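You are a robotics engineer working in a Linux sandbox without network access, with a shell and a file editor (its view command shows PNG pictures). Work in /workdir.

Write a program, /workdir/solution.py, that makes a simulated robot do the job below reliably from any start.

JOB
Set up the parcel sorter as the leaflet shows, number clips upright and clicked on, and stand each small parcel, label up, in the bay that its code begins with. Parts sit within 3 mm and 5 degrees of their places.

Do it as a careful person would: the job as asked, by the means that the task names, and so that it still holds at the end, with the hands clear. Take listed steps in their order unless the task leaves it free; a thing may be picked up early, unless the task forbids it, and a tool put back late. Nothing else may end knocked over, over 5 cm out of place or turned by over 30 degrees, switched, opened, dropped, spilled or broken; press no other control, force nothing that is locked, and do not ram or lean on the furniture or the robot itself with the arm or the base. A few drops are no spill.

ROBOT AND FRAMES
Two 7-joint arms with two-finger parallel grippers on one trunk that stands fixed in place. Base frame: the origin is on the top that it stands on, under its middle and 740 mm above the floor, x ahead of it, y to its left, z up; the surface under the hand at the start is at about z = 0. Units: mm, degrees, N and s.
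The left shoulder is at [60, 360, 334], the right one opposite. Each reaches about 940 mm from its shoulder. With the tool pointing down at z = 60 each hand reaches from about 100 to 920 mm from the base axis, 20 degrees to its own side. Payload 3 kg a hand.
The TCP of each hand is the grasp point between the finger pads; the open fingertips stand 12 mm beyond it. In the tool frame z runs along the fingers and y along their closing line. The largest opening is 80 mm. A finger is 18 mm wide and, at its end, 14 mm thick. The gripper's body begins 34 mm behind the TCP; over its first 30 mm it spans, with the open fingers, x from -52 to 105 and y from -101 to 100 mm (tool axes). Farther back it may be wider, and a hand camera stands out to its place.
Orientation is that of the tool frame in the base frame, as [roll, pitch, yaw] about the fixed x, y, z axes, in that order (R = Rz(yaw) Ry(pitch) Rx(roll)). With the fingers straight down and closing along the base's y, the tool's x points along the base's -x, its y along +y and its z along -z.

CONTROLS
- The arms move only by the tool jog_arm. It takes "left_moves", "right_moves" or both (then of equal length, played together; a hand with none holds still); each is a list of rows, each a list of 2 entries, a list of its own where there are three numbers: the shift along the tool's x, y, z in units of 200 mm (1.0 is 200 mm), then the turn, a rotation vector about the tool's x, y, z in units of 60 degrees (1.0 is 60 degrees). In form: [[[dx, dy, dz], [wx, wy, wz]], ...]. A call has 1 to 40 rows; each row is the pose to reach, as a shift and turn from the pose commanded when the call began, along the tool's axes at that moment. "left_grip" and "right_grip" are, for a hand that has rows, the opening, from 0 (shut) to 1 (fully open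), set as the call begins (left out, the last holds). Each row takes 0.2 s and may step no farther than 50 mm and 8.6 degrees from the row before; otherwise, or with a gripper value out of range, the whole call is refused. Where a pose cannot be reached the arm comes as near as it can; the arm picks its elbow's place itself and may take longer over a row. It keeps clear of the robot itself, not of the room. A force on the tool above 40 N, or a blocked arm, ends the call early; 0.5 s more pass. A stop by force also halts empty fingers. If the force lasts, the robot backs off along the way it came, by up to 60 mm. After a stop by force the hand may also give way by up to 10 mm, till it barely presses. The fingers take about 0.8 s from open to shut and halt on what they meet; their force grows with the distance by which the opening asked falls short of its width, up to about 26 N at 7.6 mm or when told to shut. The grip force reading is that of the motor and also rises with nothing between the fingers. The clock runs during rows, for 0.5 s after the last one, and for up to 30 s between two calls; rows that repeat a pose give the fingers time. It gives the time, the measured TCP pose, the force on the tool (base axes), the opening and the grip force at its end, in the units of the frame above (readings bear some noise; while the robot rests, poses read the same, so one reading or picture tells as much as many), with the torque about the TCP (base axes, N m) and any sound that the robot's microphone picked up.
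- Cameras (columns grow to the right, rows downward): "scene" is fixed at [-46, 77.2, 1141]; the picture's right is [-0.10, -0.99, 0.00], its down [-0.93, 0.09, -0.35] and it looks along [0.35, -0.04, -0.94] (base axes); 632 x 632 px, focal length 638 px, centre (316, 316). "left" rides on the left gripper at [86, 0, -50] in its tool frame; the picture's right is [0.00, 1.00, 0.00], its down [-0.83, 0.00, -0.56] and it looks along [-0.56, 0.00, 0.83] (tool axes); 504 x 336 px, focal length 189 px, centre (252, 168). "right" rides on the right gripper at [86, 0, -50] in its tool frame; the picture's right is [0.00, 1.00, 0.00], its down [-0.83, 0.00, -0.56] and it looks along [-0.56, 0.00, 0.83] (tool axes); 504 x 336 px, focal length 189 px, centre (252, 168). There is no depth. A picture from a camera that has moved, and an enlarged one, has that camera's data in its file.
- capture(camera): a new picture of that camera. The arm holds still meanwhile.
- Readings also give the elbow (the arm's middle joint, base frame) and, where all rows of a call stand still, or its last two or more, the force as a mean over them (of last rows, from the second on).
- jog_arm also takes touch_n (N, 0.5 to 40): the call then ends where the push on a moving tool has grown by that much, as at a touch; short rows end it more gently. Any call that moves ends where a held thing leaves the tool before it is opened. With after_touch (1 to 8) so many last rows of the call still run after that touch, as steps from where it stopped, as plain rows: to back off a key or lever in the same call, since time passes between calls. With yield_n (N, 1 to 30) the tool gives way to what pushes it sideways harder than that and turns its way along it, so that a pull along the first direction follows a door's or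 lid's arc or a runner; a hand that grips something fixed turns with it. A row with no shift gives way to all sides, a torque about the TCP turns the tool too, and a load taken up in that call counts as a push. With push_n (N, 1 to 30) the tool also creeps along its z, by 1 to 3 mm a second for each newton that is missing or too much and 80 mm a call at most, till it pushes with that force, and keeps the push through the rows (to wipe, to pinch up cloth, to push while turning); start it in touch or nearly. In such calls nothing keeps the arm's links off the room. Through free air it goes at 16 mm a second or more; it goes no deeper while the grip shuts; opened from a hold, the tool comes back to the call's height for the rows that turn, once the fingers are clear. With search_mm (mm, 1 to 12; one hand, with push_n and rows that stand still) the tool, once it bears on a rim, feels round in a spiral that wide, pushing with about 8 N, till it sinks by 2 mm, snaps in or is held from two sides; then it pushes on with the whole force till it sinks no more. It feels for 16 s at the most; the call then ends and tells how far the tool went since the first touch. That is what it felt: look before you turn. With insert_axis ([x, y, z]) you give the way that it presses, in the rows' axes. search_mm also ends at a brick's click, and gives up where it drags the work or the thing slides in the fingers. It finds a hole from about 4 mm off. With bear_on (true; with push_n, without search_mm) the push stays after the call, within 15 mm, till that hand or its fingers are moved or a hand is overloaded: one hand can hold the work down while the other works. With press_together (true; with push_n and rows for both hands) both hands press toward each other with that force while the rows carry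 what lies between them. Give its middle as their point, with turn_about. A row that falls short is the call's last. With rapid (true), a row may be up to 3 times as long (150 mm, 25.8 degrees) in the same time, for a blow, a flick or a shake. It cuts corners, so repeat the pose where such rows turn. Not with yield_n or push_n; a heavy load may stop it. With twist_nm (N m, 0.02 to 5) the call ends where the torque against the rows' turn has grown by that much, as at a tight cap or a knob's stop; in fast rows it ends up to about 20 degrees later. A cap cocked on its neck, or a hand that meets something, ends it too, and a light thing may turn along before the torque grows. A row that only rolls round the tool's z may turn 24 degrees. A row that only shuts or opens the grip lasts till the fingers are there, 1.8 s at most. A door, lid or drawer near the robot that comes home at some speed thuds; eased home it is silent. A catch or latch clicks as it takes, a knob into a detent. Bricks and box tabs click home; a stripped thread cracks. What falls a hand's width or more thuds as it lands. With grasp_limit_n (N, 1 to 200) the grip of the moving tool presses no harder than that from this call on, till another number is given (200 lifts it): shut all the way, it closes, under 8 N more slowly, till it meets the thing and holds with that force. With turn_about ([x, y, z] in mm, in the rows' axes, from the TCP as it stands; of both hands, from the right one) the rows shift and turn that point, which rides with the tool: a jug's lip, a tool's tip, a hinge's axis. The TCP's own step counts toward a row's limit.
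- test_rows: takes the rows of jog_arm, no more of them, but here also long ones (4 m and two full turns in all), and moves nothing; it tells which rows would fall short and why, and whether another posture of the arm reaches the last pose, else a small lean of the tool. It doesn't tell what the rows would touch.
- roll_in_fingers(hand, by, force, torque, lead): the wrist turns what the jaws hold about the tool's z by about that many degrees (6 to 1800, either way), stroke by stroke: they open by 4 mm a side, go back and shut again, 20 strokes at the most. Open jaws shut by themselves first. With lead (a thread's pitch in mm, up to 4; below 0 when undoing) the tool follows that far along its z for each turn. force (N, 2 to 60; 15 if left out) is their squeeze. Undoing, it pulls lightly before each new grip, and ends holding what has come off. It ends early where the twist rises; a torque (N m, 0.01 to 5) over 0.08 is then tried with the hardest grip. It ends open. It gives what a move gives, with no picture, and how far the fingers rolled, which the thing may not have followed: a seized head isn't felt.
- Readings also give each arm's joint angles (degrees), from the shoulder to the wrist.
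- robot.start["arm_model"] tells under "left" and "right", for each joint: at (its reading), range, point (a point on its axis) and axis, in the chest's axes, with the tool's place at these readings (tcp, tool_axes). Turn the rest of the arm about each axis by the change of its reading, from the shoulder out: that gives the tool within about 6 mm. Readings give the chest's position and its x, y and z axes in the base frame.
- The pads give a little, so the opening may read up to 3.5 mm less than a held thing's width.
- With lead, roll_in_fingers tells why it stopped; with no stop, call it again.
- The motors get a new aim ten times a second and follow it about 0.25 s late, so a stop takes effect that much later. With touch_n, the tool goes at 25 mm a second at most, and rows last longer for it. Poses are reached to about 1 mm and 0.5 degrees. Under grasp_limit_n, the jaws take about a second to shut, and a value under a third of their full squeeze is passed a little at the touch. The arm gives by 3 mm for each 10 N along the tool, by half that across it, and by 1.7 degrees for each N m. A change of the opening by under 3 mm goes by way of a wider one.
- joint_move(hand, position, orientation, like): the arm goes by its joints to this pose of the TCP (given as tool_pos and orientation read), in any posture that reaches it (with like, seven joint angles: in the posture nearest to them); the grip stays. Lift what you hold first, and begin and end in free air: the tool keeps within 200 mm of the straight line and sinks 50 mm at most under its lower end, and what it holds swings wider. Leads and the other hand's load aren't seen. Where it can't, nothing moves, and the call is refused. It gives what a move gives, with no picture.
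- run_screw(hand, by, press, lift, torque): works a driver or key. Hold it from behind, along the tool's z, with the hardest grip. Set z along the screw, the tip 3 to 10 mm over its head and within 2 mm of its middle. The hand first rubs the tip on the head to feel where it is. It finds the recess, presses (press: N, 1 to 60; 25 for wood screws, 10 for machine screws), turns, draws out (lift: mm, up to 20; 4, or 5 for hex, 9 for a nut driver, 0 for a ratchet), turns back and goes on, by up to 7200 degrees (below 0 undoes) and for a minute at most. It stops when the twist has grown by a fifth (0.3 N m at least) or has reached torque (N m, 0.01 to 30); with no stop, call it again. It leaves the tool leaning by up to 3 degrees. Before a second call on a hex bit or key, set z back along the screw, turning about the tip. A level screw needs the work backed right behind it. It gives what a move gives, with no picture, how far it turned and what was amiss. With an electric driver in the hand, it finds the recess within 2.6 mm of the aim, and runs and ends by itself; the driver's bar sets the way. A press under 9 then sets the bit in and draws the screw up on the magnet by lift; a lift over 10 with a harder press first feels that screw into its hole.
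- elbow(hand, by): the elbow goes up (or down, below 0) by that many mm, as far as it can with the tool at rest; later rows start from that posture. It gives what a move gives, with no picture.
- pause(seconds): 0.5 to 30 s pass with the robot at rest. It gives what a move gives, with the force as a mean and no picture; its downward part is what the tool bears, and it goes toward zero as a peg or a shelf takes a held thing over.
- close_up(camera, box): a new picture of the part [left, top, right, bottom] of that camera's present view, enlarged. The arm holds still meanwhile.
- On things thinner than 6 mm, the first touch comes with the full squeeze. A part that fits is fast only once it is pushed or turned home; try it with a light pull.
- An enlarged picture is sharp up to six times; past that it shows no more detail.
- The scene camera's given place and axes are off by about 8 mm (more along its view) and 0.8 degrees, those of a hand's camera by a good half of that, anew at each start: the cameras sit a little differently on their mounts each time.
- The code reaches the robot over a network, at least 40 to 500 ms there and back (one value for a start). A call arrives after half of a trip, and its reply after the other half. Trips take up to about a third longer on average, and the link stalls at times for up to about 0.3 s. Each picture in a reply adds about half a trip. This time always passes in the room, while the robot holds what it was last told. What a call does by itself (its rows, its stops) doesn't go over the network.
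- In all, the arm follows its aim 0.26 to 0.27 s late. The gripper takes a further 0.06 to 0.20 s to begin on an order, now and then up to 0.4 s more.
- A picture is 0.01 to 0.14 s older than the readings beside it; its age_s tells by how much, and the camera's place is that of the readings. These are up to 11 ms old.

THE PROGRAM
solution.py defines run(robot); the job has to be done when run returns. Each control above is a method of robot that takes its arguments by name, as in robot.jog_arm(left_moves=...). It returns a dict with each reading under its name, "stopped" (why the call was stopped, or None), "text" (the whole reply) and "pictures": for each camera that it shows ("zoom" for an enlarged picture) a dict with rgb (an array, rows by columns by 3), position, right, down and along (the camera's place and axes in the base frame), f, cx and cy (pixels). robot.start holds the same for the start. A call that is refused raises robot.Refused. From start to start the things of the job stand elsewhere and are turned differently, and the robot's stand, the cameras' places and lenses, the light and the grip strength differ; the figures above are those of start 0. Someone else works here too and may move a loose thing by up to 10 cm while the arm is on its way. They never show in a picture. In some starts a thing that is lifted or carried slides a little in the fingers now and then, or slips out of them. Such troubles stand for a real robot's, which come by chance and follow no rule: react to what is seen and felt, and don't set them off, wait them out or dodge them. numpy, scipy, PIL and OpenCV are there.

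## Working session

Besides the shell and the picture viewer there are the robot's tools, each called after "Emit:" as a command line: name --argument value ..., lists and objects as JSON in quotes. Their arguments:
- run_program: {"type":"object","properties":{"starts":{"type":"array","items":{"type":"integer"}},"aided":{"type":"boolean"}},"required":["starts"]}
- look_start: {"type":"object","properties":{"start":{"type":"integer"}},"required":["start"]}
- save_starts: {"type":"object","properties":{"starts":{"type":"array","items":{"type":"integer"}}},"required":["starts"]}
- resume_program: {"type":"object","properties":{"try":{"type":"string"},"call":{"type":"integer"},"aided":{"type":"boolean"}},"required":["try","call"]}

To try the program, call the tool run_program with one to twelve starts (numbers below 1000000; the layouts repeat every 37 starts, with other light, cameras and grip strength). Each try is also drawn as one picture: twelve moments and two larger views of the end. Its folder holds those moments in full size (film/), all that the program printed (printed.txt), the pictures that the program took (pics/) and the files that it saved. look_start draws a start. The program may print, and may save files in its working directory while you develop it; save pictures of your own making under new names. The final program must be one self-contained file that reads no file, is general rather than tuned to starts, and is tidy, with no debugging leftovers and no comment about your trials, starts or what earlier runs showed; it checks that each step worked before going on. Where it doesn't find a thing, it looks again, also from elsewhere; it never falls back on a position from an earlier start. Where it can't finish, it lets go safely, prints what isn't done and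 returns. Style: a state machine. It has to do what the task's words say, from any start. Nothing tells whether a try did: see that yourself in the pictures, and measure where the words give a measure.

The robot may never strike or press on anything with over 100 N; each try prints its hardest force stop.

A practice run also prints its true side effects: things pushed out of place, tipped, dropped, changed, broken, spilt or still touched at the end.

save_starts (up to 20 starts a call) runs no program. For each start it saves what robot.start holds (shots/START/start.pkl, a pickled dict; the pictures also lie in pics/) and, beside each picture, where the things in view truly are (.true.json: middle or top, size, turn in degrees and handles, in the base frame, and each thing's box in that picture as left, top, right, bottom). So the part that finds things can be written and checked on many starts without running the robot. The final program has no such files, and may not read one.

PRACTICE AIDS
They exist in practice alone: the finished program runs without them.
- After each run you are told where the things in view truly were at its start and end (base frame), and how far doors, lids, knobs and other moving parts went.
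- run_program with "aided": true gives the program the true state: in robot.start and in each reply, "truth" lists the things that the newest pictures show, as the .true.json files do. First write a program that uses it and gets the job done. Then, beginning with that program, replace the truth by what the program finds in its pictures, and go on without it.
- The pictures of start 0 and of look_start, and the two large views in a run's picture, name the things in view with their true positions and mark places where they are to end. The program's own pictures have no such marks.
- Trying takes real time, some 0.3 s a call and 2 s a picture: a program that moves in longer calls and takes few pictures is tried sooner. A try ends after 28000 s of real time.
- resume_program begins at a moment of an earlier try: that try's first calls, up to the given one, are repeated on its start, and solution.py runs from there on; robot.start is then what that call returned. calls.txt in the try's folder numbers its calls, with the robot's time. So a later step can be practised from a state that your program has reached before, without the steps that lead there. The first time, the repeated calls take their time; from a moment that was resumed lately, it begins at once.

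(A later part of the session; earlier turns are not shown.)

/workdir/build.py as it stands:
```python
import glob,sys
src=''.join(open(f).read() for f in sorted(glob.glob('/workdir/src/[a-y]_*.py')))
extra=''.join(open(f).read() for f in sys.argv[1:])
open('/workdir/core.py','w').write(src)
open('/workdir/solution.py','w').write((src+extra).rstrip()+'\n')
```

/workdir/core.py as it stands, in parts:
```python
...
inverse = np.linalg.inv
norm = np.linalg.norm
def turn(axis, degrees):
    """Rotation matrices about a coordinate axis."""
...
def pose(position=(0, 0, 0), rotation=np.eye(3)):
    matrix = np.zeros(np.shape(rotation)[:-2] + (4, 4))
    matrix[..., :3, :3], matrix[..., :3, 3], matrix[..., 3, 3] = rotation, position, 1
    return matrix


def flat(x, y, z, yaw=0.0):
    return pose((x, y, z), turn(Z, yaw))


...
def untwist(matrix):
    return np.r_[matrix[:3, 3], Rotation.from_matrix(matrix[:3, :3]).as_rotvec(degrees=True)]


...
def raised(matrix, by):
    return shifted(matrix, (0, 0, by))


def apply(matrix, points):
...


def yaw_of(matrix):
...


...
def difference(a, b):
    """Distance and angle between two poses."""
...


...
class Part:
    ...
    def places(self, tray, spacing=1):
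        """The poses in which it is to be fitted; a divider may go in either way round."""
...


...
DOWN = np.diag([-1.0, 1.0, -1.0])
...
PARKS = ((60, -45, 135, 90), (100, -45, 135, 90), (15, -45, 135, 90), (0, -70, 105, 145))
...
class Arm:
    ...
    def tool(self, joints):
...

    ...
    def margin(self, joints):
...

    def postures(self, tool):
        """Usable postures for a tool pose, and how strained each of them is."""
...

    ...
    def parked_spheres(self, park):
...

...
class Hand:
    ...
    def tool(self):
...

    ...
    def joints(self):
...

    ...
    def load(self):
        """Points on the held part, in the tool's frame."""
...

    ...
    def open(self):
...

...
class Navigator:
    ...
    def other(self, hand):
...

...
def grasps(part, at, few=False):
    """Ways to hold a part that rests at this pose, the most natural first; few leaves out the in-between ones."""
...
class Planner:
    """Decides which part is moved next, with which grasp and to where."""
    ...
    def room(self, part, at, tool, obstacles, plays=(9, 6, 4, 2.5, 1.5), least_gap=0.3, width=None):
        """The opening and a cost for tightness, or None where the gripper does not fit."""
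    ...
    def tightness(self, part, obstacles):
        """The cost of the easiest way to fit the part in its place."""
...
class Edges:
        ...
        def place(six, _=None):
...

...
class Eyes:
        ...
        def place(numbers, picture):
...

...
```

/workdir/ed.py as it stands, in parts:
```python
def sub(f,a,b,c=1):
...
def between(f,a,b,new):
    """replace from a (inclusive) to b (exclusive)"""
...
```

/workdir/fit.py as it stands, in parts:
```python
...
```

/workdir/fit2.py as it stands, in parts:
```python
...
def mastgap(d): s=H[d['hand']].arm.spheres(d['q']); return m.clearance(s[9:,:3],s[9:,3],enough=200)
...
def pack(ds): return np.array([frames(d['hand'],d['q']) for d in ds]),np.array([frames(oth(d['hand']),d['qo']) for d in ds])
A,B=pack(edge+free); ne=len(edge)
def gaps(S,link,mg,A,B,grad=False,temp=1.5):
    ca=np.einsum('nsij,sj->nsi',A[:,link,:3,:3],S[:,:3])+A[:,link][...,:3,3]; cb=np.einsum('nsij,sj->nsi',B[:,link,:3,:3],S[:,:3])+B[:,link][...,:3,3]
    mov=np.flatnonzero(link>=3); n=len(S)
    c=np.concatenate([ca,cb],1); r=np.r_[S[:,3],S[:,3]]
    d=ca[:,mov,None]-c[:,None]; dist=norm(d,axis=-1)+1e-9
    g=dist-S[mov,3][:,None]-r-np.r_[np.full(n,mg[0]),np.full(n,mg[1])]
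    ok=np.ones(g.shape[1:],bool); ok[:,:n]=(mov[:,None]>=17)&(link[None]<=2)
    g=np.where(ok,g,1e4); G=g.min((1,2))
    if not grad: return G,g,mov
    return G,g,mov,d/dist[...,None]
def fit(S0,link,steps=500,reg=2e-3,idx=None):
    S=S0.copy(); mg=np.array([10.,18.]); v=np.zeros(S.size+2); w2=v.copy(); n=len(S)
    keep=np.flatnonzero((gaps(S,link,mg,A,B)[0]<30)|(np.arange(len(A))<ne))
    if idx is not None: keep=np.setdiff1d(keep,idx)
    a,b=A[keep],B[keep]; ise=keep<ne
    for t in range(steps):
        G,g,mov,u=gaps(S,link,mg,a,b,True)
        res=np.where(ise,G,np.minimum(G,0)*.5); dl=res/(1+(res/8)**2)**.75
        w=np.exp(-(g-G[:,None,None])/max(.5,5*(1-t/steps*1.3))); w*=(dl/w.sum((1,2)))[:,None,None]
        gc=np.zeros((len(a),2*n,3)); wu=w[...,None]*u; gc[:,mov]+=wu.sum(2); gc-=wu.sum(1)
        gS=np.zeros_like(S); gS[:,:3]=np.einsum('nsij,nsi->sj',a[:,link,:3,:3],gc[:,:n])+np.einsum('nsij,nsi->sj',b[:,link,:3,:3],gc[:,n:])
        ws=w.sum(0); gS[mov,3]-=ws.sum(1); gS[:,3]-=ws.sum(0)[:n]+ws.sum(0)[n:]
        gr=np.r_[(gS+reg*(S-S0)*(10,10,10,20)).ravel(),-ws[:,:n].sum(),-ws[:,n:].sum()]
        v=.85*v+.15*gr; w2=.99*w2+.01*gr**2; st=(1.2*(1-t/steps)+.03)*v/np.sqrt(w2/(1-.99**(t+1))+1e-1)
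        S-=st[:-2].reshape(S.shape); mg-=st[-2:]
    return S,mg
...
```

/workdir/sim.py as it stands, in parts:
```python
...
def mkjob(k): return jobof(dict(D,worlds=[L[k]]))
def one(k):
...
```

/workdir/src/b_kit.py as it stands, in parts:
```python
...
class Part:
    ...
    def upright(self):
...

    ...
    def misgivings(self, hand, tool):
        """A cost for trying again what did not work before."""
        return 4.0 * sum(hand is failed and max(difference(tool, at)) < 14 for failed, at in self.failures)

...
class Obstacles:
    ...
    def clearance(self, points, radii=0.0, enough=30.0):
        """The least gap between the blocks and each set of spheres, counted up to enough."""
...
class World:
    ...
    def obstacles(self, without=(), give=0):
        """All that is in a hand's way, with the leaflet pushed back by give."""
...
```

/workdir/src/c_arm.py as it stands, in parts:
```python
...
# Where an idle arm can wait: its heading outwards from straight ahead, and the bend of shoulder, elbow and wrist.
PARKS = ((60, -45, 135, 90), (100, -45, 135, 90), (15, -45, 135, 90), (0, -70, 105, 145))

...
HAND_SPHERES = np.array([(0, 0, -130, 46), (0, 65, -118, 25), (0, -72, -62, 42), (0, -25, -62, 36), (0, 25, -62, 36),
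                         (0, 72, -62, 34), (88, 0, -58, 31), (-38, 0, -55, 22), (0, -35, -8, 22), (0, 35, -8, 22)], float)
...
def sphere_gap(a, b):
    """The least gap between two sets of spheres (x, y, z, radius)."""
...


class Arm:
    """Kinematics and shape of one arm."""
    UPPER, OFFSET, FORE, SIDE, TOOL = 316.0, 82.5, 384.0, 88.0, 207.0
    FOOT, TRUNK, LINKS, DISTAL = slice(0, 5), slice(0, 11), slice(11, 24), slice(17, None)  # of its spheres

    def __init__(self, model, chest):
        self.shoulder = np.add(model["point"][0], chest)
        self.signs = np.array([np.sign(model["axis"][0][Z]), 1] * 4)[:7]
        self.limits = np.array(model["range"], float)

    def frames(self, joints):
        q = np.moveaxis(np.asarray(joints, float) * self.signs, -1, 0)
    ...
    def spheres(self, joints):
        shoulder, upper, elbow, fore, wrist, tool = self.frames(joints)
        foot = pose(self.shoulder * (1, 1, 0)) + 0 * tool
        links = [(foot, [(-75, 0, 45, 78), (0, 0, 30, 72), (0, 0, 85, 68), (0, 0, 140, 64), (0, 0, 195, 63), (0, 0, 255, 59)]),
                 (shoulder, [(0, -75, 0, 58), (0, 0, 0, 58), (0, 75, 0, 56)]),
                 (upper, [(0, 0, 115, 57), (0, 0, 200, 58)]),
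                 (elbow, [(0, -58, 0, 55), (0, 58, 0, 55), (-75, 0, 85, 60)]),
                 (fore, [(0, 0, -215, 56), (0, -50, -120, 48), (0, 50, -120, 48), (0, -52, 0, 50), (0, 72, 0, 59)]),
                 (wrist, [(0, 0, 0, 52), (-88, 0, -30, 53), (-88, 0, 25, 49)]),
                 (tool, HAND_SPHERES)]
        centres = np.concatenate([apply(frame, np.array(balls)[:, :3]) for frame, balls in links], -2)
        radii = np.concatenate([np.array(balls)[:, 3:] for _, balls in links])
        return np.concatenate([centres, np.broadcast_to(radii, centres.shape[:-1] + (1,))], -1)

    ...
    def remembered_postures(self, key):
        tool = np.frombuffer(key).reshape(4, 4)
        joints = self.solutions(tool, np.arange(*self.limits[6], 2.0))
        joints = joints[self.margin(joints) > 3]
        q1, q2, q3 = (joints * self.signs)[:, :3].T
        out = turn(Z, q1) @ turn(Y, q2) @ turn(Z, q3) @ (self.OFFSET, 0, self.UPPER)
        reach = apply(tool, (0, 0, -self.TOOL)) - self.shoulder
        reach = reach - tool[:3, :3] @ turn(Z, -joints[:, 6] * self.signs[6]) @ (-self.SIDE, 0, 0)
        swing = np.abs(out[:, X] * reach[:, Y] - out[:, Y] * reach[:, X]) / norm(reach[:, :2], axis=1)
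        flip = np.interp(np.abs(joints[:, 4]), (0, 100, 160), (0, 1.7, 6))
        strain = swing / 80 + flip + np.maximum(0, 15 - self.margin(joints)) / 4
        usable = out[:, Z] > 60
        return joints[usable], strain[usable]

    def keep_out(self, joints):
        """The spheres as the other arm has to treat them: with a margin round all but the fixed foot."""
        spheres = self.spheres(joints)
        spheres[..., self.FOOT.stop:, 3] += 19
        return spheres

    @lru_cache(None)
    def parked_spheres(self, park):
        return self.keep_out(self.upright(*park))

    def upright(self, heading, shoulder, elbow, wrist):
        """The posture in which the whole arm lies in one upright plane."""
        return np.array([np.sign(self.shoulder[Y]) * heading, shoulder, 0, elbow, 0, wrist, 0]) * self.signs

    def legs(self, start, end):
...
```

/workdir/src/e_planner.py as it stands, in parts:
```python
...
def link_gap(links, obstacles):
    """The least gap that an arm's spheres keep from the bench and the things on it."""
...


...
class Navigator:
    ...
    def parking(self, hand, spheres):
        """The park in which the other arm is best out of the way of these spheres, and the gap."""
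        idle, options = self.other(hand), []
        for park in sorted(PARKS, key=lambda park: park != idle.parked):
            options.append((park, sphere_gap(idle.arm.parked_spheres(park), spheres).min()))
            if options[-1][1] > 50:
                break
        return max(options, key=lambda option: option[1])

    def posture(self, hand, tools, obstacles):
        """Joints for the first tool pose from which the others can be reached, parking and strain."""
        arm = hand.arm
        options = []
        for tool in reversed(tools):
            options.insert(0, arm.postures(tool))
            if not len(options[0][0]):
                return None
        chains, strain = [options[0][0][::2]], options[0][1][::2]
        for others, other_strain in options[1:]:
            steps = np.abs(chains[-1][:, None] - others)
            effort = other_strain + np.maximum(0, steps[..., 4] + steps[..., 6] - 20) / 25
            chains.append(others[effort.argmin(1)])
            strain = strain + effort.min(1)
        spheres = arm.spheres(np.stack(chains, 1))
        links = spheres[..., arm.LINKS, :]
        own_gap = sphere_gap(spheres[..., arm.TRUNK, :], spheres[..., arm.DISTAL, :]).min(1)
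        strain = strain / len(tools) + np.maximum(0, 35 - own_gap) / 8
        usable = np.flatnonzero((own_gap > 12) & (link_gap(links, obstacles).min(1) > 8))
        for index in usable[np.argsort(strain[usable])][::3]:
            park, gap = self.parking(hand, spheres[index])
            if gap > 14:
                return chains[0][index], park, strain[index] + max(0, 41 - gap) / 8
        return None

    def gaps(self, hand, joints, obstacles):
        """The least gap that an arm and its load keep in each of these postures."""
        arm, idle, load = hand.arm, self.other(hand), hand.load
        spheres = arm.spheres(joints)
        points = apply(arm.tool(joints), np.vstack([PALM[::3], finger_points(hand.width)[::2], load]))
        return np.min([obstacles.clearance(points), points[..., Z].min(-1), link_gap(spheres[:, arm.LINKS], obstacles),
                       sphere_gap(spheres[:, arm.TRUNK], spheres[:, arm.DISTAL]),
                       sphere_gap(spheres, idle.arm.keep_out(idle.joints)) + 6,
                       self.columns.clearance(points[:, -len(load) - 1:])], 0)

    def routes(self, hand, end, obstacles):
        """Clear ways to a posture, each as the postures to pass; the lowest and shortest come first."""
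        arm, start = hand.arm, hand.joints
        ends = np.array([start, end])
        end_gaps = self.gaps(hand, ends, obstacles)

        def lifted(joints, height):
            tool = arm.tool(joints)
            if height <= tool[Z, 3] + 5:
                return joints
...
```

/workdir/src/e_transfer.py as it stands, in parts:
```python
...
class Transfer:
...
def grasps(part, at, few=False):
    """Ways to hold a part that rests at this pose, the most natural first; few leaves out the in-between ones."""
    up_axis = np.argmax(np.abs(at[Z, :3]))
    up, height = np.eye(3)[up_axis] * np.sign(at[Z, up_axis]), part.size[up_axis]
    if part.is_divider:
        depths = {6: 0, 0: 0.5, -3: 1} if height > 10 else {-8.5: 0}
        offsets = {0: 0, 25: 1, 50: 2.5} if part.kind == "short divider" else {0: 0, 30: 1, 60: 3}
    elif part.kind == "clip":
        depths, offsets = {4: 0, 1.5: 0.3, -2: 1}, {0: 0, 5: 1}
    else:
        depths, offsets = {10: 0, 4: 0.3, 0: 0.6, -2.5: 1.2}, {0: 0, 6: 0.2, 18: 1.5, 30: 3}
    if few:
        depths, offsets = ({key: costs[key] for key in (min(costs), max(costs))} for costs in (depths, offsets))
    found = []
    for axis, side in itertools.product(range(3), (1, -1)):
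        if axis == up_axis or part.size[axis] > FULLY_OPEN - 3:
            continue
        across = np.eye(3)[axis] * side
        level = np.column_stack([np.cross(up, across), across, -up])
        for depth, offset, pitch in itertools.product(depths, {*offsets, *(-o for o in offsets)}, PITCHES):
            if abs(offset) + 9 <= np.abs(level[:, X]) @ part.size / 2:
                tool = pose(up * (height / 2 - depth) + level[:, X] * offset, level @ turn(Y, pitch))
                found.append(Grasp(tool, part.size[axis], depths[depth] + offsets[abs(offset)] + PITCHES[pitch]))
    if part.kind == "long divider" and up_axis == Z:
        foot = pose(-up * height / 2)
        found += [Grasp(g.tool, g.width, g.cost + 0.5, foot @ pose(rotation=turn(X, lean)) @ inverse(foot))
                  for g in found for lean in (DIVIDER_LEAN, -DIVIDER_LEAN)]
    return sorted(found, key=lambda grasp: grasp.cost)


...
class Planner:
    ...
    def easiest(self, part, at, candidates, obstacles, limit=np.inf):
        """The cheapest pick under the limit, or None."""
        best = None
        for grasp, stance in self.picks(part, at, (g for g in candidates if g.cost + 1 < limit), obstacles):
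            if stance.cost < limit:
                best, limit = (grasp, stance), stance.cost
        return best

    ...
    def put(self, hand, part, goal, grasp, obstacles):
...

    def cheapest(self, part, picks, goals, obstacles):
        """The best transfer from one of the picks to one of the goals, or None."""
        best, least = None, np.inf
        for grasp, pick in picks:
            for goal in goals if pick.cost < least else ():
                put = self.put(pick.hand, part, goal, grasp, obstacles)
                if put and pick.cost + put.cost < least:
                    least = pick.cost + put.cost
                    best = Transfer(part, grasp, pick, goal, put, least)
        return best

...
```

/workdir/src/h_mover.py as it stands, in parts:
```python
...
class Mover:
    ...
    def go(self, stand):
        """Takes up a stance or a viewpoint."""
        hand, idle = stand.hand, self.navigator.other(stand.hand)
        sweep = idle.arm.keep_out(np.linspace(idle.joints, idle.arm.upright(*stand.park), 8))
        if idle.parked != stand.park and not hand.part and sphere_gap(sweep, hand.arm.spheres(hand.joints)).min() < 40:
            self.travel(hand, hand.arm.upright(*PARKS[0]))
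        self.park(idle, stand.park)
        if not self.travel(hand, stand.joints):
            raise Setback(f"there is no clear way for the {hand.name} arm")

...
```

```bash
cd /workdir; cat > t.py <<'E'
from fit2 import *
S,mg=pickle.load(open('S.pkl','rb')); link=np.array([k for k,b in enumerate(base) for _ in b])
def smin(h,q):
    a=H[h].arm; q=np.array(q,float); T=a.tool(q); J=np.array([untwist(inverse(T)@a.tool(q+e*.01))/.01 for e in np.eye(7)]); J[:,:3]/=5
    return np.linalg.svd(J)[1][5]
a,b=pack(E); G=gaps(S,link,mg,a,b)[0]
rows=[]
for d,g in zip(E,G):
    A_=H[d['hand']].arm
    bad='STOP' if d['stopped'] else 'short' if g>8 and d['short']>4 and A_.margin(d['q'])>2 and mastgap(d)>-5 else ''
    rows.append((smin(d['hand'],d['q']),bad,d['q'].astype(int),g))
rows.sort(key=lambda r:r[0])
print(np.percentile([r[0] for r in rows],(1,5,10,25,50,75)))
for i,r in enumerate(rows):
    if r[1] or i<14: print(i,'%.3f'%r[0],r[1],r[2],'%.0f'%r[3])
for q,h in (((101,14,-64,165,-125,-15,74),'left'),((-50,6,54,169,57,12,37),'right'),((-44,-32,48,171,56,48,44),'right'),((0,0,0,150,0,30,0),'right'),((0,10,0,160,0,10,0),'right'),((0,60,0,50,0,70,0),'right')): print(smin(h,q))
E
python t.py
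```

```text
[0.03 0.09 0.14 0.23 0.34 0.42]
0 0.011  [  2   3 -17 174 104  -9   6] 3
1 0.011  [-46   4  61 167 100  -6 -75] 24
2 0.018  [ -10    2  -96  162 -159  -16 -178] 5
3 0.019  [-51   1  47 174  97 -10 -23] 9
4 0.024  [ -78    3   19  174 -126   -9 -115] 11
5 0.025  [ -43    2  -35  168  139   -6 -205] -0
6 0.029 short [  10   -7   21  168 -119  -10  -84] 57
7 0.033  [  78   11   12  141  101   -7 -122] 58
8 0.033  [-92   0  43 172 110 -11 -43] 8
9 0.034  [-64   3  48 173  92 -13 -46] 13
10 0.034  [ -48    3  -29  170 -124  -10 -184] -5
11 0.035  [ -19    9   43  168  118   -5 -115] -1
12 0.042  [ -2   6  -7 169 123  -3   5] -3
13 0.045  [ 77  14  23 166 114  -9 -38] 19
17 0.054 short [-156    5   80  164  151   -4 -120] 10
20 0.060 STOP [ -20    2  -28  167 -136  -12  -89] 48
30 0.069 short [ -95    7   49  166 -146   -4  -63] 15
34 0.073 short [   9    8  -68  164 -159   -6 -154] 15
40 0.083 STOP [   2   12  -59  165 -131   -7    8] 12
54 0.098 short [  39   10  -83  164 -147  -12  -69] 13
67 0.111 short [  33   12  -80  164 -150  -12  -79] 11
100 0.139 short [ 40  12 -37 167 150   3  21] 18
102 0.140 short [  58   -2  -27  169 -134  -24   22] 9
200 0.206 short [-139   21   61  160  137  -26 -116] 8
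231 0.224 STOP [ 46  63  40  60 -26  81  61] -2
273 0.247 STOP [ 47  39  30 113  23  -6 108] 2
294 0.257 STOP [  56   29   15  129  -22    7 -171] 49
311 0.268 short [  76   53   -5   90  -16   -7 -157] 9
525 0.357 short [ 80  20   0 130  -3  25  72] 9
0.10591946927900608
0.164981128428518
0.38397079561167424
0.34892516909965215
0.1748203537295545
0.15797140046789096
```

```bash
cd /workdir; cat > t.py <<'E'
from fit2 import *
import fit2
cand=[[(-70,0,50,85),(15,0,108,78),(0,0,35,78),(-8,0,195,58),(-8,0,255,60)],[(-12,-80,16,60),(0,0,0,62),(-12,80,16,60)],[(15,0,106,81),(0,0,210,52)],[(0,-58,0,59),(0,58,0,59),(-75,0,85,64)],[(0,0,-215,60),(0,-50,-120,52),(0,50,-120,52),(-5,-85,9,57),(-5,85,9,55)],[(0,0,0,56),(-86,0,-45,56),(-92,0,-3,56)],[(0,-50,-108,56),(0,0,-125,50),(0,79,-111,33),(0,-78,-47,37),(0,-25,-62,40),(0,25,-62,40),(0,84,-44,35),(98,0,-69,30),(-41,0,-46,32),(0,-38,-5,31),(0,38,-5,30)]]
link=np.array([k for k,b in enumerate(cand) for _ in b]); S0=np.array(sum(cand,[]),float)
src=open('fit2.py').read(); src=src[src.index('def gaps'):src.index('base=')].replace('>=17','>=16').replace('mg-=st[-2:]','S[np.abs(S0[:,1])<1,1]=0').replace('np.array([10.,18.])','np.zeros(2)'); exec(src)
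def rep(S):
    G=gaps(S,link,(0,0),A,B)[0]; print(np.percentile(G[:ne],(2,10,25,50,75,90,95,98)).round(1),np.percentile(G[ne:],(0,1,3)).round(1))
rep(S0); S,_=fit(S0,link,250,reg=6e-3); S=S.round(); rep(S)
for k in range(7): print([tuple(map(int,s)) for s in S[link==k]])
E
python t.py
```

```text
[-5.2 -2.1 -0.2  1.4  3.6  7.2  9.2 11.4] [-16.5  -6.   -3. ]
[-5.4 -2.6 -0.9  0.5  2.3  4.8  6.8  9.1] [-18.4  -6.6  -3.4]
[(-70, 0, 50, 85), (13, 0, 108, 79), (-1, 0, 34, 79), (-10, 0, 194, 56), (-9, 0, 255, 59)]
[(-12, -80, 12, 61), (-2, 0, 0, 61), (-13, 78, 15, 62)]
[(14, 0, 106, 81), (-4, 0, 208, 50)]
[(0, -58, 0, 59), (0, 58, 0, 59), (-75, 0, 85, 64)]
[(0, 0, -215, 60), (0, -50, -120, 52), (0, 50, -120, 52), (-7, -84, 9, 57), (-2, 87, 12, 54)]
[(0, 0, 0, 56), (-86, 0, -44, 56), (-92, 0, -7, 55)]
[(-1, -53, -105, 55), (13, 0, -137, 53), (-5, 80, -108, 32), (6, -79, -48, 38), (0, -25, -62, 40), (0, 25, -62, 40), (-1, 94, -43, 28), (95, 0, -66, 30), (-39, 0, -42, 31), (-2, -42, -7, 35), (3, 39, -3, 32)]
```

```bash
cd /workdir; python - <<'E'
from ed import *
f='src/c_arm.py'
between(f,'HAND_SPHERES = ','\n\n\n@lru_cache(200)','''HAND_SPHERES = np.array([(0, -53, -105, 55), (10, 0, -135, 53), (-5, 80, -108, 32), (3, -79, -48, 38), (0, -25, -62, 40),
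                         (0, 25, -62, 40), (0, 92, -43, 30), (95, 0, -66, 30), (-39, 0, -42, 31), (0, -41, -6, 34),
                         (0, 41, -6, 32)], float)''') if False else None
print(open('ed.py').read())
E
for r in 024_start129 023_start129 021_start111; do grep -E -B3 -A1 "left the tool" runs/$r/trace.txt | grep -v "truth\|pic" | cut -c1-150 | head -40; done
```

```text
def sub(f,a,b,c=1):
    f='/workdir/src/'+f if '/' not in f else f
    s=open(f).read(); assert a in s,(f,a); open(f,'w').write(s.replace(a,b,c))
def between(f,a,b,new):
    """replace from a (inclusive) to b (exclusive)"""
    f='/workdir/src/'+f if '/' not in f else f
    s=open(f).read(); i=s.index(a); j=s.index(b,i+1) if b else len(s); open(f,'w').write(s[:i]+new+s[j:])

  #200 t363 jog_a l [296.5  26.2  33.9] w 17.5 F [ 0.  -0.3  0.1] M [ 1 -2 -1] {'touch_n': 5}   
  #201 t365 jog_a l [296.4  26.4  33.8] w 4.9 F [-0.1 -0.8 -0.3] M [-1  2  0] {'left_grip': 0.0}   
held_pose left P[ 0.1  0.  11.8][180.  -0. 180.] -> P[ 0.1  0.  11.8][180.  -0. 180.] cpu0.0
  #202 t367 jog_a l [295.3  26.  108.4] w 0.1 F [-0.7  0.4 -0.4] M [2 0 0]  stopped in row 7 (left hand): the held thing left the tool; the commanded 
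take SETBACK short divider 2 slipped out of the fingers
--
  #719 joint_move REFUSED it found no way there; nothing moved right [-23. -11.  52. 162.  -8. -26. -53.] [array([-60., -45.,   0., 135.,  -0.,  90., 
  #720 t1234 joint r [ 467.8 -258.3  200.9] w 16.4 F [ 0.3  0.  -0.7] M [ 2  1 -4]    [  10   -2   26  162   68  -25 -123] UNLIKE [  -6.   -3.   42.  
  #721 t1237 joint r [ 484.5 -106.2  275.8] w 0.0 F [-0.3 -0.2  0.8] M [-2  0  1]   thud [-21 -10  52 162  -6 -26 -54]
  #722 t1238 joint r [ 484.5 -106.3  275.7] w 0.0 F [ 0.  -0.7  0.5] M [-1  0  1]  stopped (right hand): the held thing left the tool; the commanded p
put SETBACK the right arm did not get where it was sent
--
held_pose right P[-0.4  0.  20.7][180.    0.1   0. ] -> P[-0.1  0.  20.9][179.7   0.6  -0.1] cpu0.1
  #818 t1398 jog_a r [ 426.3 -754.6  150.9] w 0.0 F [-0.7 -0.6 -0.3] M [ 0 -5  0]  stopped in row 9 (right hand): the held thing left the tool; the co
take SETBACK parcel 1 slipped out of the fingers
--
  #1125 t1962 jog_a r [ 206.7 -603.2  163.8] w 50.1 F [-0.2  0.3 -0.8] M [-3  3  1]    
  #1126 t1964 joint r [ 206.3 -603.7  313.7] w 50.1 F [-0.4  0.  -0.9] M [ 1  2 -2]    [-65 -34  -4 152  12  83  31]
  #1127 t1966 joint r [ 383.  -571.6  315. ] w 0.1 F [-0.3  0.2 -0.9] M [-1 -4  0]  stopped (right hand): the held thing left the tool; the commanded 
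put SETBACK the right arm did not get where it was sent
  #156 t243 jog_a r [296.6 364.3  34. ] w 17.2 F [1.5 0.9 0.5] M [-3  0 -1] {'touch_n': 5}   
  #157 t244 jog_a r [296.5 364.2  33.7] w 5.0 F [-0.1 -0.6  0.2] M [-1 -6  2] {'right_grip': 0.0}   
held_pose right P[ 0.4  0.  11.7][180.   -0.2 180. ] -> P[ 0.4  0.  11.7][180.   -0.2 180. ] cpu0.0
NEW KEYS {'stopped in row 7 (right hand)': 'the held thing left the tool; the commanded pose is now the '}
  #158 t247 jog_a r [295.8 365.  107.9] w 0.0 F [-0.4  0.   0. ] M [-1  1 -1]  stopped in row 7 (right hand): the held thing left the tool; the comman
take SETBACK short divider 3 slipped out of the fingersgrep: runs/023_start129/trace.txt: No such file or directory
```

```bash
cd /workdir; python - <<'E'
from ed import *
f='c_arm.py'
between(f,'HAND_SPHERES = ','\n\n\n@lru_cache(200)','''HAND_SPHERES = [(0, -53, -105, 55), (10, 0, -135, 53), (-5, 80, -108, 32), (3, -79, -48, 38), (0, -25, -62, 40),
                (0, 25, -62, 40), (0, 92, -43, 30), (95, 0, -66, 30), (-39, 0, -42, 31), (0, -41, -6, 34), (0, 41, -6, 32)]
# Spheres round each link in its own frame, from the foot out. The robot does not let them overlap.
LINK_SPHERES = [np.array(spheres, float) for spheres in (
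    [(-70, 0, 50, 85), (0, 0, 34, 79), (13, 0, 108, 79), (-10, 0, 194, 56), (-9, 0, 255, 59)],
    [(-12, -80, 13, 61), (0, 0, 0, 61), (-12, 79, 14, 62)],
    [(14, 0, 106, 81), (-4, 0, 208, 51)],
    [(0, -58, 0, 59), (0, 58, 0, 59), (-75, 0, 85, 64)],
    [(0, 0, -215, 60), (0, -50, -120, 52), (0, 50, -120, 52), (-6, -84, 9, 57), (-3, 86, 11, 55)],
    [(0, 0, 0, 56), (-86, 0, -44, 56), (-92, 0, -7, 55)],
    HAND_SPHERES)]''')
sub(f,"(0, -70, 105, 145))","(0, -45, 135, 15))")
sub(f,"FOOT, TRUNK, LINKS, DISTAL = slice(0, 5), slice(0, 11), slice(11, 24), slice(17, None)","TRUNK, LINKS, DISTAL = slice(0, 10), slice(10, 24), slice(16, None)")
between(f,"        shoulder, upper, elbow, fore, wrist, tool = self.frames(joints)","        return np.concatenate([centres",'''        frames = self.frames(joints)
        frames = [pose(self.shoulder * (1, 1, 0)) + 0 * frames[0], *frames]
        centres = np.concatenate([apply(frame, spheres[:, :3]) for frame, spheres in zip(frames, LINK_SPHERES)], -2)
        radii = np.vstack(LINK_SPHERES)[:, 3:]
''')
between(f,"        flip = np.interp","        usable = out",'''        roll = np.abs(joints[:, 4])
        flip = np.interp(roll, (0, 100, 160), (0, 1.7, 6))
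        # With shoulder and wrist both nearly straight, a rolled forearm leaves the arm close to a singularity.
        singular = np.interp(np.hypot(joints[:, 1], joints[:, 5]), (15, 40), (5, 0)) * np.interp(roll, (20, 60), (0, 1))
        strain = swing / 80 + flip + singular + np.maximum(0, 15 - self.margin(joints)) / 4
''')
between(f,"    def keep_out(","    @lru_cache(None)","")
sub(f,"return self.keep_out(self.upright(*park))","return self.spheres(self.upright(*park))")
f='e_planner.py'
sub(f,"options[-1][1] > 50","options[-1][1] > 28")
sub(f,"np.maximum(0, 35 - own_gap) / 8","np.maximum(0, 25 - own_gap) / 8")
sub(f,"(own_gap > 12) & (link_gap(links, obstacles).min(1) > 8)","(own_gap > 7) & (link_gap(links, obstacles).min(1) > 4)")
sub(f,"if gap > 14:","if gap > 7:"); sub(f,"max(0, 41 - gap) / 8","max(0, 25 - gap) / 8")
between(f,"        return np.min([obstacles.clearance(points)","\n    def routes",'''        own = np.minimum(sphere_gap(spheres[:, arm.TRUNK], spheres[:, arm.DISTAL]),
                         sphere_gap(spheres, idle.arm.spheres(idle.joints)))
        return np.min([obstacles.clearance(points), points[..., Z].min(-1), own + 4,
                       link_gap(spheres[:, arm.LINKS], obstacles) + 4,
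                       self.columns.clearance(points[:, -len(load) - 1:])], 0)
''')
f='h_mover.py'
sub(f,"idle.arm.keep_out(","idle.arm.spheres("); sub(f,".min() < 40:",".min() < 30:")
sub('b_kit.py',"max(difference(tool, at)) < 14","max(difference(tool, at)) < 22")
f='e_transfer.py'
between(f,"                if put and pick.cost + put.cost < least:","        return best",'''                cost = pick.cost + put.cost + norm(put.joints - pick.joints) / 200 if put else np.inf
                if cost < least:
                    best, least = Transfer(part, grasp, pick, goal, put, cost), cost
''')
E
python build.py dev_log.py; (time timeout 570 python sim.py 4 7 13 18 28 30 31 34 35) 2>&1 | cut -c1-420
```

```text
4 [17s] L0(465,55) r3+0 g26; C4(562,335) l5+3; C5(128,64)~>(160,80) r7+2
7 [97s] C2(187,264) r7+1; C3(422,81)~>(160,80) r6+5; C4(584,366)>(460,160) l3+1; P3(190,-271)push>(135,-175) l9+9
13 [80s] C4(412,-156)~>(520,280) r9+1; C5(120,93) l9+0; P3(152,-567) r5+4; P4(243,-420)push>(352,-434) r6+6; P5(408,-577) r3+6; P6(534,-444) r3+5

real	9m30.024s
user	0m0.766s
sys	0m0.225s
```

```bash
cd /workdir; pkill -f sim.py; cat > prof.py <<'E'
from sim import *
import cProfile,pstats,signal
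def h(*a): raise KeyboardInterrupt
signal.signal(signal.SIGALRM,h); signal.alarm(int(sys.argv[2]))
P0=Planner.plan
def plan(s,p):
    t=time.time(); r=P0(s,p); print(p,p.pose[:2,3],'%.0fs'%(time.time()-t),r and (str(r.part),round(r.cost,1),r.final,r.grasp is None),flush=True) if time.time()-t>5 else 0; return r
Planner.plan=plan
pr=cProfile.Profile(); pr.enable()
try: print(one(int(sys.argv[1])))
except KeyboardInterrupt: pass
pr.disable(); pstats.Stats(pr).sort_stats('cumtime').print_stats(32)
E
(python prof.py 18 240 > p18.txt &) ; python prof.py 28 240 > p28.txt; sleep 3; cut -c1-150 p18.txt | grep -v "^$" | sed 's#/workdir/##'; head -8 p28.txt | cut -c1-300
```

```text
parcel 3 [ 249. -399.] 15s ('parcel 3', np.float64(11.8), True, False)
parcel 6 [ 110. -476.] 18s ('parcel 6', np.float64(11.9), False, True)
28 [50s] P5(422,-219)>(480,180) r3+0; C4(481,73) r2+0 g26; C5(546,258)~>(520,320) l4+0; P3(249,-399) r7+4; P6(110,-476)push>(211,-433) r8+8; P6(211,-433) r9+3
         8472752 function calls (8472558 primitive calls) in 50.961 seconds

   Ordered by: cumulative time
   List reduced from 370 to 32 due to restriction <32>
```

```bash
cd /workdir; sleep 195; cut -c1-150 p18.txt | grep -v "^$" | sed 's#/workdir/##'
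```

```text
clip 6 [417.12   4.26] 54s ('clip 6', np.float64(0.6), False, True)
clip 6 [414.42  39.15] 53s ('clip 6', np.float64(0.4), False, True)
clip 6 [417.12   4.26] 52s ('clip 6', np.float64(0.6), False, True)
clip 6 [414.42  39.15] 55s ('clip 6', np.float64(0.4), False, True)
         33276654 function calls (33274900 primitive calls) in 239.925 seconds
   Ordered by: cumulative time
   List reduced from 368 to 32 due to restriction <32>
   ncalls  tottime  percall  cumtime  percall filename:lineno(function)
       16    0.001    0.000  461.082   28.818 prof.py:6(plan)
       16    0.001    0.000  223.968   13.998 core.py:1047(plan)
       16    0.001    0.000  199.153   12.447 core.py:1013(carry)
      116    0.096    0.001  183.423    1.581 core.py:924(direct)
        5    0.005    0.001  179.767   35.953 core.py:957(aside)
    31119    1.170    0.000  178.116    0.006 core.py:858(stance)
    36020    9.049    0.000  173.841    0.005 core.py:620(posture)
    13717    0.560    0.000  151.335    0.011 core.py:869(picks)
    16208    0.323    0.000   74.624    0.005 core.py:908(put)
   106411    6.809    0.000   67.845    0.001 core.py:208(clearance)
    11740    0.096    0.000   64.075    0.005 core.py:913(cheapest)
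   102888    0.683    0.000   56.617    0.001 core.py:344(postures)
    56096    9.768    0.000   55.800    0.001 core.py:348(remembered_postures)
    43443    2.148    0.000   43.697    0.001 core.py:834(room)
    32744    0.625    0.000   39.095    0.001 core.py:572(link_gap)
   212822   38.706    0.000   38.706    0.000 core.py:210(gaps)
   123240   16.597    0.000   37.770    0.000 core.py:286(sphere_gap)
  1734961   34.711    0.000   34.711    0.000 {method 'reduce' of 'numpy.ufunc' objects}
    56096   21.354    0.000   32.299    0.001 core.py:321(solutions)
    32752    3.289    0.000   26.153    0.001 core.py:314(spheres)
      138    0.076    0.001   22.759    0.165 core.py:889(hardness)
   561309   15.260    0.000   19.968    0.000 core.py:60(apply)
      143    0.005    0.000   19.388    0.136 core.py:881(easiest)
   976146   16.688    0.000   18.680    0.000 core.py:22(turn)
    33320    0.536    0.000   18.645    0.001 core.py:611(parking)
  1143335    1.432    0.000   16.347    0.000 {method 'min' of 'numpy.ndarray' objects}
       32    0.001    0.000   15.997    0.500 core.py:1059(shut_in)
        4    0.005    0.001   14.463    3.616 core.py:990(shove)
       20    0.001    0.000   12.417    0.621 core.py:1033(make_room)
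       52    0.000    0.000   11.997    0.231 core.py:1050(<lambda>)
```

```bash
cd /workdir; cat > t.py <<'E'
from sim import *
k=int(sys.argv[1]); job=mkjob(k); W=job.world; P=job.planner; nav=P.navigator
part=[p for p in W.parts if str(p)==sys.argv[2]][0]
for p in W.parts:
    if p.step<part.step or p.step==part.step and p.number<part.number: p.pose=p.places(W.tray)[0]
ob=W.obstacles([part]); place=part.places(W.tray)[0]; print(place[:3,3]); out=[]
for g in grasps(part,place,few=True):
    tool=place@g.tool; room=P.room(part,place,tool,ob,(4,2.5,1.5),-1.5)
    for h in job.hands:
        if not room: continue
        best=None
        for z in (0,48):
            J,s=h.arm.postures(raised(tool,z))
            if not len(J): best=None; break
            sp=h.arm.spheres(J); own=sphere_gap(sp[:,:10],sp[:,16:]); lg=link_gap(sp[:,h.arm.LINKS],ob)
            o=nav.other(h); pg=np.array([sphere_gap(sp,o.arm.parked_spheres(p)) for p in PARKS])
            m=np.minimum(np.minimum(own-7,lg-4),pg.max(0)-7); i=np.argmax(np.minimum(m,5)-s*.3)
            e=(m[i],h.name[0],'z',z,'own %.0f link %.0f park'%(own[i],lg[i]),pg[:,i].round(),'s %.1f'%s[i],J[i].round(),'y',tool[:3,Y].round(1),'z',tool[:3,Z].round(1),'x',tool[:3,X].round(1))
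            if best is None or e[0]<best[0]: best=e
        if best: out.append(best)
for e in sorted(out,key=lambda e:-e[0])[:12]: print('%.0f'%e[0],*e[1:])
print(P.tightness(part,ob))
E
python t.py 18 "clip 6"
```

```text
[ 233.84 -321.96   52.  ]
-14 l z 0 own 330 link 1 park [-7. -7. -7. -7.] s 2.3 [  53.   51.   21.  113.  -12.  -23. -197.] y [-1.  0.  0.] z [-0.  -0.7 -0.7] x [-0.  -0.7  0.7]
-14 r z 0 own -7 link 15 park [360. 346. 348. 356.] s 5.2 [-41.  17.  72. 171. -64.  61.   5.] y [-1.  0.  0.] z [-0.  -0.7 -0.7] x [-0.  -0.7  0.7]
-14 l z 0 own 329 link 7 park [-7. -7. -7. -7.] s 2.2 [  53.   50.   21.  113.  -12.  -23. -197.] y [-1.  0.  0.] z [-0.  -0.7 -0.7] x [-0.  -0.7  0.7]
-14 r z 0 own -7 link 21 park [359. 343. 347. 355.] s 5.4 [-49.  19.  79. 171. -64.  64.   5.] y [-1.  0.  0.] z [-0.  -0.7 -0.7] x [-0.  -0.7  0.7]
-17 l z 0 own 334 link 1 park [-10. -10. -10. -10.] s 2.2 [  53.   52.   20.  111.  -12.  -22. -197.] y [-1.  0.  0.] z [-0.  -0.7 -0.7] x [-0.  -0.7  0.7]
-18 l z 0 own 333 link 7 park [-11. -11. -11. -11.] s 2.1 [  53.   51.   21.  112.  -12.  -22. -197.] y [-1.  0.  0.] z [-0.  -0.7 -0.7] x [-0.  -0.7  0.7]
-18 l z 0 own 343 link 27 park [-11. -11. -11. -11.] s 0.8 [  57.   47.   17.  111.  -11.   -9. -193.] y [-1.  0.  0.] z [-0.  -0.6 -0.8] x [-0.  -0.8  0.6]
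-19 l z 0 own 342 link 30 park [-12. -12. -12. -12.] s 0.8 [  57.   46.   17.  112.  -11.   -9. -193.] y [-1.  0.  0.] z [-0.  -0.6 -0.8] x [-0.  -0.8  0.6]
-20 l z 0 own 337 link 1 park [-13. -13. -13. -13.] s 2.0 [  54.   52.   20.  110.  -12.  -22. -197.] y [-1.  0.  0.] z [-0.  -0.7 -0.7] x [-0.  -0.7  0.7]
-21 l z 0 own 337 link 7 park [-14. -14. -14. -14.] s 1.9 [  54.   51.   21.  111.  -11.  -21. -197.] y [-1.  0.  0.] z [-0.  -0.7 -0.7] x [-0.  -0.7  0.7]
-22 l z 0 own 346 link 27 park [-15. -15. -15. -15.] s 0.8 [  58.   47.   17.  110.  -11.   -9. -193.] y [-1.  0.  0.] z [-0.  -0.6 -0.8] x [-0.  -0.8  0.6]
-23 l z 0 own 345 link 30 park [-16. -16. -16. -16.] s 0.8 [  57.   47.   17.  110.  -11.   -8. -193.] y [-1.  0.  0.] z [-0.  -0.6 -0.8] x [-0.  -0.8  0.6]
20.0
```

```bash
cd /workdir; cat pv.py show.py; grep -n -B2 "^confirm.*clip.*True\|^held_pose" runs/024_start129/trace.txt | grep -A2 "pic" | grep -B1 "clip" | grep pic | awk '{print $3}' | tr '\n' ' '
```

```text
import sys
from data import *
from show import sheet
D=load(sys.argv[1]); sheet([cv2.putText(pic(D,int(i)).rgb.clip(0,255).astype(np.uint8),i,(5,20),0,.7,(255,0,255),2) for i in sys.argv[2].split(',')],int(sys.argv[3]) if len(sys.argv)>3 else 3,sc=float(sys.argv[4]) if len(sys.argv)>4 else 1)
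import pickle,sys,cv2,numpy as np
def sheet(ims,nc,out='/workdir/v/a.png',sc=1):
    ims=[cv2.resize(np.clip(i,0,255).astype(np.uint8),None,fx=sc,fy=sc,interpolation=cv2.INTER_AREA if sc<1 else cv2.INTER_CUBIC) for i in ims]
    ims=[i if i.ndim==3 else np.dstack([i]*3) for i in ims]
    H=max(i.shape[0] for i in ims)+2;W=max(i.shape[1] for i in ims)+2
    m=np.zeros(((len(ims)+nc-1)//nc*H,nc*W,3),np.uint8)
    for k,i in enumerate(ims): m[k//nc*H:k//nc*H+i.shape[0],k%nc*W:k%nc*W+i.shape[1]]=i
    cv2.imwrite(out,m[...,::-1])
if __name__=='__main__':
    L=pickle.load(open(sys.argv[1],'rb'))['log']; tags=sys.argv[2].split(',')
    sheet([p['rgb'] for p in L if p['tag'] in tags],int(sys.argv[3]),sc=float(sys.argv[4]))
pic35 pic36 pic37 pic83 pic84 pic95 pic98 pic99 pic102 pic103 pic107 pic108 pic111 pic112 pic115 pic116 pic119 pic120 pic123 pic124 pic127 pic128 pic131 pic132 pic209 pic210 pic211 pic212 pic213 pic224 pic225 pic226 pic227 pic228 
```

```bash
cd /workdir; python pv.py 024_start129 35,83,95,99,107,108,119,123,131 3 0.8
```

```text
(no output)
```

View /workdir/v/a.png

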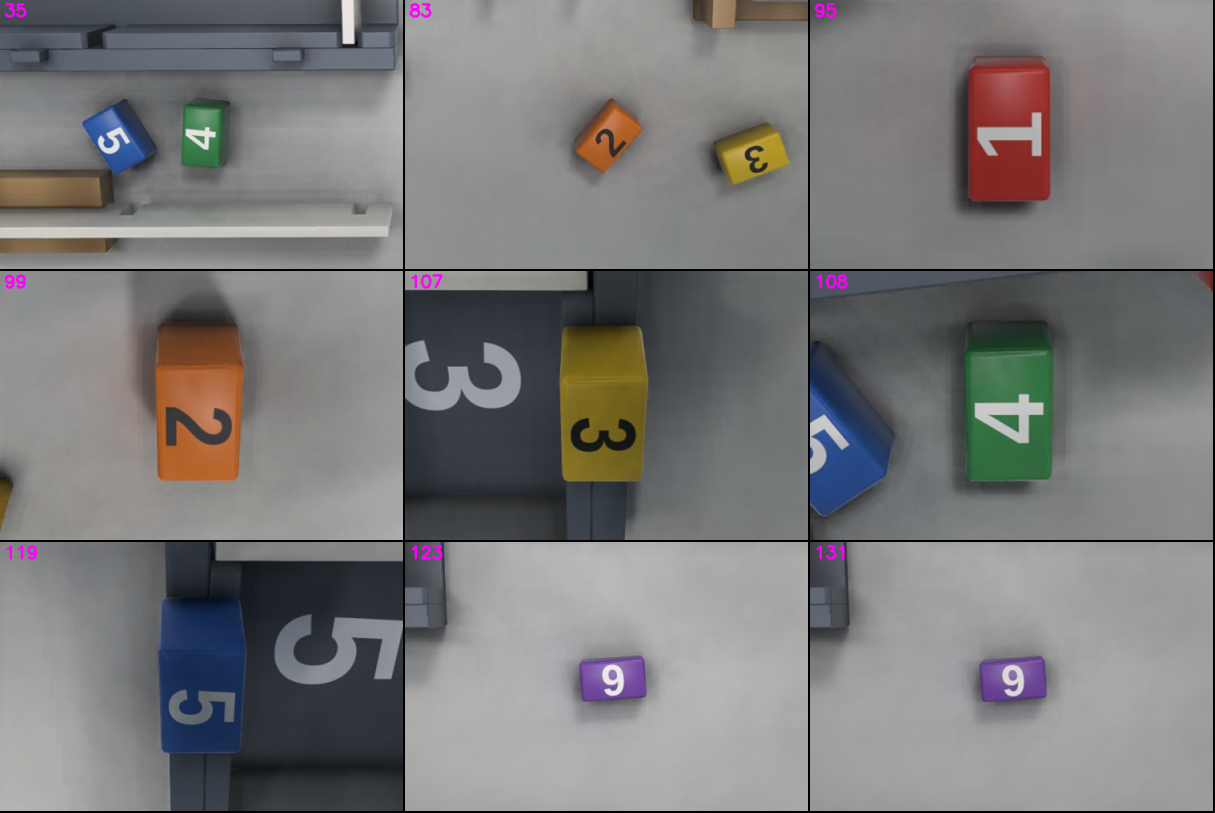

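```bash
cd /workdir; python - <<'E'
from ed import *
sub('e_transfer.py',"if abs(offset) + 9 <= np.abs","if abs(offset) + 8 <= np.abs")
E
python build.py dev_log.py; (time timeout 570 python sim.py 18 31 35 30 34 22 33 21 7 4 13 20 ) 2>&1 | cut -c1-420
```

```text
18 [51s] C1(76,63) r8+1; C5(429,-195)~>(480,140) r5+0; P3(519,-534) r1+8; P4(195,-470)>(520,100) r9+0; P5(402,-528)>(520,100) r0+0; P6(207,-596)>(520,100) r4+0
31 [227s] P6(304,-329)>(600,320) l0+0; C1(551,188)~>(460,140) l5+0 g26; C4(172,-92) l6+3; FAIL C5(131,262); P5(127,-179) l5+4
35 [225s] L0(465,-445) r6+4; C4(167,-504)~>(440,-160) r16+0; C5(493,-58) r5+4; P3(45,-611)>(520,-100) r5+0; P4(410,-710)>(520,-100) r0+0; P5(547,-798) r1+13
30 [335s] S4(245,402) l8+2; C1(622,380)~>(540,380) l5+0; C2(135,170) r10+0; P1(5,-234)push>(39,-232) r9+9; P1(39,-232)push>(74,-230) r13+13; FAIL P1(74,-230); P3(32,-133) l9+0; P6(232,-380)>(500,-300) r9+1
34 [207s] C4(521,550)>(460,260) l1+1; P5(71,-188)push>(140,-198) l11+11; P6(201,-129)>(440,-180) l0+0; P5(140,-198)>(520,-320) l7+0

real	9m30.019s
user	0m0.689s
sys	0m0.090s
```

```bash
cd /workdir; pkill -f sim.py; cat > t.py <<'E'
from sim import *
k=int(sys.argv[1]); job=mkjob(k); W=job.world; P=job.planner; nav=P.navigator
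part=[p for p in W.parts if str(p)==sys.argv[2]][0]
for p in W.parts:
    if p is not part: p.pose=p.places(W.tray)[0] if p.step<=part.step else None
if len(sys.argv)>3: part.pose[:2,3]=eval(sys.argv[3])
ob=W.obstacles([part]); at=part.pose; print(at[:3,3],yaw_of(at)); out=[]
top=at[Z,3]+part.size[Z]/2
for yaw,pitch,roll,depth in itertools.product(range(0,360,15),(0,15,25,35,45,55,-25,-35),(0,),(4,-2)):
    tool=flat(*at[:2,3],top-depth,yaw)@pose(rotation=DOWN@turn(Y,pitch))
    room=P.room(part,at,tool,ob,width=20)
    for h in job.hands:
        if not room: continue
        best=None
        for z in (0,48):
            J,s=h.arm.postures(raised(tool,z))
            if not len(J): best=None; break
            sp=h.arm.spheres(J); own=sphere_gap(sp[:,:10],sp[:,16:]); lg=link_gap(sp[:,h.arm.LINKS],ob)
            o=nav.other(h); pg=np.array([sphere_gap(sp,o.arm.parked_spheres(p)) for p in PARKS])
            m=np.minimum(np.minimum(own-7,lg-4),pg.max(0)-7); i=np.argmax(np.minimum(m,5)-s*.3)
            G=sp[i,:,None]; T=(o.arm.parked_spheres(PARKS[pg[:,i].argmax()]) if own[i]>pg[:,i].max() else sp[i,:10]); g=(norm(G[...,:3]-T[:,:3],axis=-1)-G[...,3]-T[:,3])[16:]
            a,b=np.unravel_index(g.argmin(),g.shape)
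            e=(m[i],h.name[0],yaw,pitch,depth,'z',z,'own %.0f link %.0f park'%(own[i],lg[i]),pg[:,i].round(),(int(a+16),int(b)),'s %.1f'%s[i],J[i].round())
            if best is None or e[0]<best[0]: best=e
        if best: out.append(best)
for e in sorted(out,key=lambda e:-e[0])[:10]: print('%.0f'%e[0],*e[1:])
E
python t.py 31 "clip 5";python t.py 30 "parcel 1"; python t.py 30 "parcel 1" 74,-230; python top.py 31:C5 30:P1
```

```text
[131. 262.  10.] 36.0
-15 r 270 45 -2 z 0 own 291 link -10 park [-8. -8. -8. -8.] (28, 2) s 7.5 [  25.   66.   52.  112. -149.   24.  -85.]
-15 r 330 45 -2 z 0 own 317 link 3 park [-8. -8. -8. -8.] (28, 2) s 1.4 [ 72.  43.   5. 108.  73.  42.  43.]
-15 l 330 45 -2 z 0 own -8 link 3 park [264. 263. 325. 331.] (28, 2) s 3.8 [ 67.  15. -17. 171.  27.  42.  -9.]
-16 l 270 45 -2 z 48 own -9 link 30 park [290. 272. 267. 271.] (16, 5) s 6.9 [-33.  44.  80. 171. -60.  80.  29.]
-16 r 90 -25 -2 z 48 own 297 link -7 park [-9. -9. -9. -9.] (29, 2) s 0.2 [ 76.  34.   7. 125.   0.  -4.  -9.]
-16 l 90 -25 -2 z 48 own -9 link 29 park [227. 220. 266. 272.] (29, 2) s 9.3 [ 43.  23.  36. 162. 143. -30.  27.]
-17 l 150 -25 -2 z 48 own -10 link 30 park [245. 244. 356. 359.] (29, 2) s 9.6 [  69.   23.  -33.  160. -150.  -30.  -25.]
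-17 r 150 -25 -2 z 48 own 316 link 29 park [-16. -10. -38. -28.] (29, 2) s 0.8 [  80.   35.    1.  112.   47.   32. -109.]
-18 l 285 45 -2 z 0 own -11 link 22 park [282. 272. 297. 303.] (28, 2) s 3.6 [ 46.  15.  13. 171. -22.  41.   7.]
-18 r 285 45 -2 z 0 own 301 link 7 park [-11. -11. -11. -11.] (28, 2) s 4.1 [ 84.  41.   0. 111. 134.  20.  29.]
[   5. -234.   31.] -177.0
4 l 255 -35 -2 z 48 own 271 link 21 park [ -3.  11. -18.  -6.] (31, 2) s 4.0 [  44.   39.   43.  121. -112.    8.   77.]
4 l 255 -35 4 z 48 own 274 link 21 park [ -4.  11. -19.  -7.] (31, 2) s 4.1 [  45.   40.   42.  120. -114.    8.   79.]
2 l 75 35 -2 z 48 own 271 link 21 park [ -3.   9. -18.  -6.] (30, 2) s 4.0 [  44.   39.   43.  121. -112.    8. -103.]
2 l 75 35 4 z 48 own 274 link 21 park [ -4.   9. -19.  -7.] (30, 2) s 4.1 [  45.   40.   42.  120. -114.    8. -101.]
2 l 90 35 4 z 48 own 264 link 8 park [  9.   6. -25. -20.] (17, 7) s 4.3 [  42.   40.   48.  123. -114.   21.  -87.]
2 l 270 -35 4 z 48 own 264 link 8 park [  9.   6. -25. -20.] (17, 7) s 4.3 [  42.   40.   48.  123. -114.   21.   93.]
1 l 90 35 -2 z 48 own 261 link 5 park [  9.   5. -24. -18.] (17, 7) s 4.3 [  40.   40.   50.  123. -113.   22.  -89.]
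1 l 270 -35 -2 z 48 own 261 link 5 park [  9.   5. -24. -18.] (17, 7) s 4.3 [  40.   40.   50.  123. -113.   22.   91.]
-9 l 60 45 -2 z 0 own 270 link -4 park [-2. -2. -2. -2.] (24, 2) s 5.7 [ 62.  39.  34. 114. 139.   8.   5.]
-9 l 75 15 -2 z 48 own 273 link -2 park [ -2.  -2.  -3. -11.] (28, 3) s 2.2 [  47.   35.   44.  124.  -52.   23. -155.]
[  74. -230.   31.] -177.0
11 r 75 45 -2 z 48 own 18 link 30 park [257. 226. 231. 235.] (30, 2) s 6.5 [145. -46. -87. 171. -41.  78.  39.]
11 l 75 45 -2 z 48 own 248 link 30 park [18. 18. 18. 18.] (30, 2) s 6.7 [  18.   57.   61.  122. -136.   16. -103.]
10 r 75 45 4 z 48 own 17 link 30 park [258. 229. 232. 236.] (30, 2) s 6.4 [147. -42. -88. 171. -39.  75.  37.]
6 l 75 45 4 z 0 own 261 link 10 park [18. 18. 18. 18.] (28, 2) s 7.4 [  19.   67.   58.  119. -143.   19. -103.]
6 l 255 -35 -2 z 0 own 276 link 30 park [13. 13. 13. 13.] (29, 2) s 4.9 [  37.   48.   41.  116. -123.    6.   77.]
6 l 270 -35 -2 z 0 own 272 link 12 park [10. 13.  5. 13.] (29, 2) s 4.9 [  46.   41.   35.  118. -128.   12.  103.]
6 l 255 -35 4 z 0 own 277 link 30 park [13. 13. 13. 13.] (29, 2) s 5.0 [  37.   49.   42.  116. -124.    7.   77.]
5 l 285 -35 -2 z 0 own 265 link 17 park [12. 12.  9. 12.] (30, 0) s 5.0 [  35.   47.   50.  123. -120.   31.  103.]
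5 l 270 -35 4 z 0 own 273 link 12 park [12. 12.  8. 12.] (29, 2) s 5.0 [  46.   42.   36.  118. -128.   13.  103.]
5 l 285 -35 4 z 0 own 267 link 17 park [12. 12. 12. 12.] (30, 0) s 5.2 [  35.   48.   50.  123. -121.   32.  103.]
```

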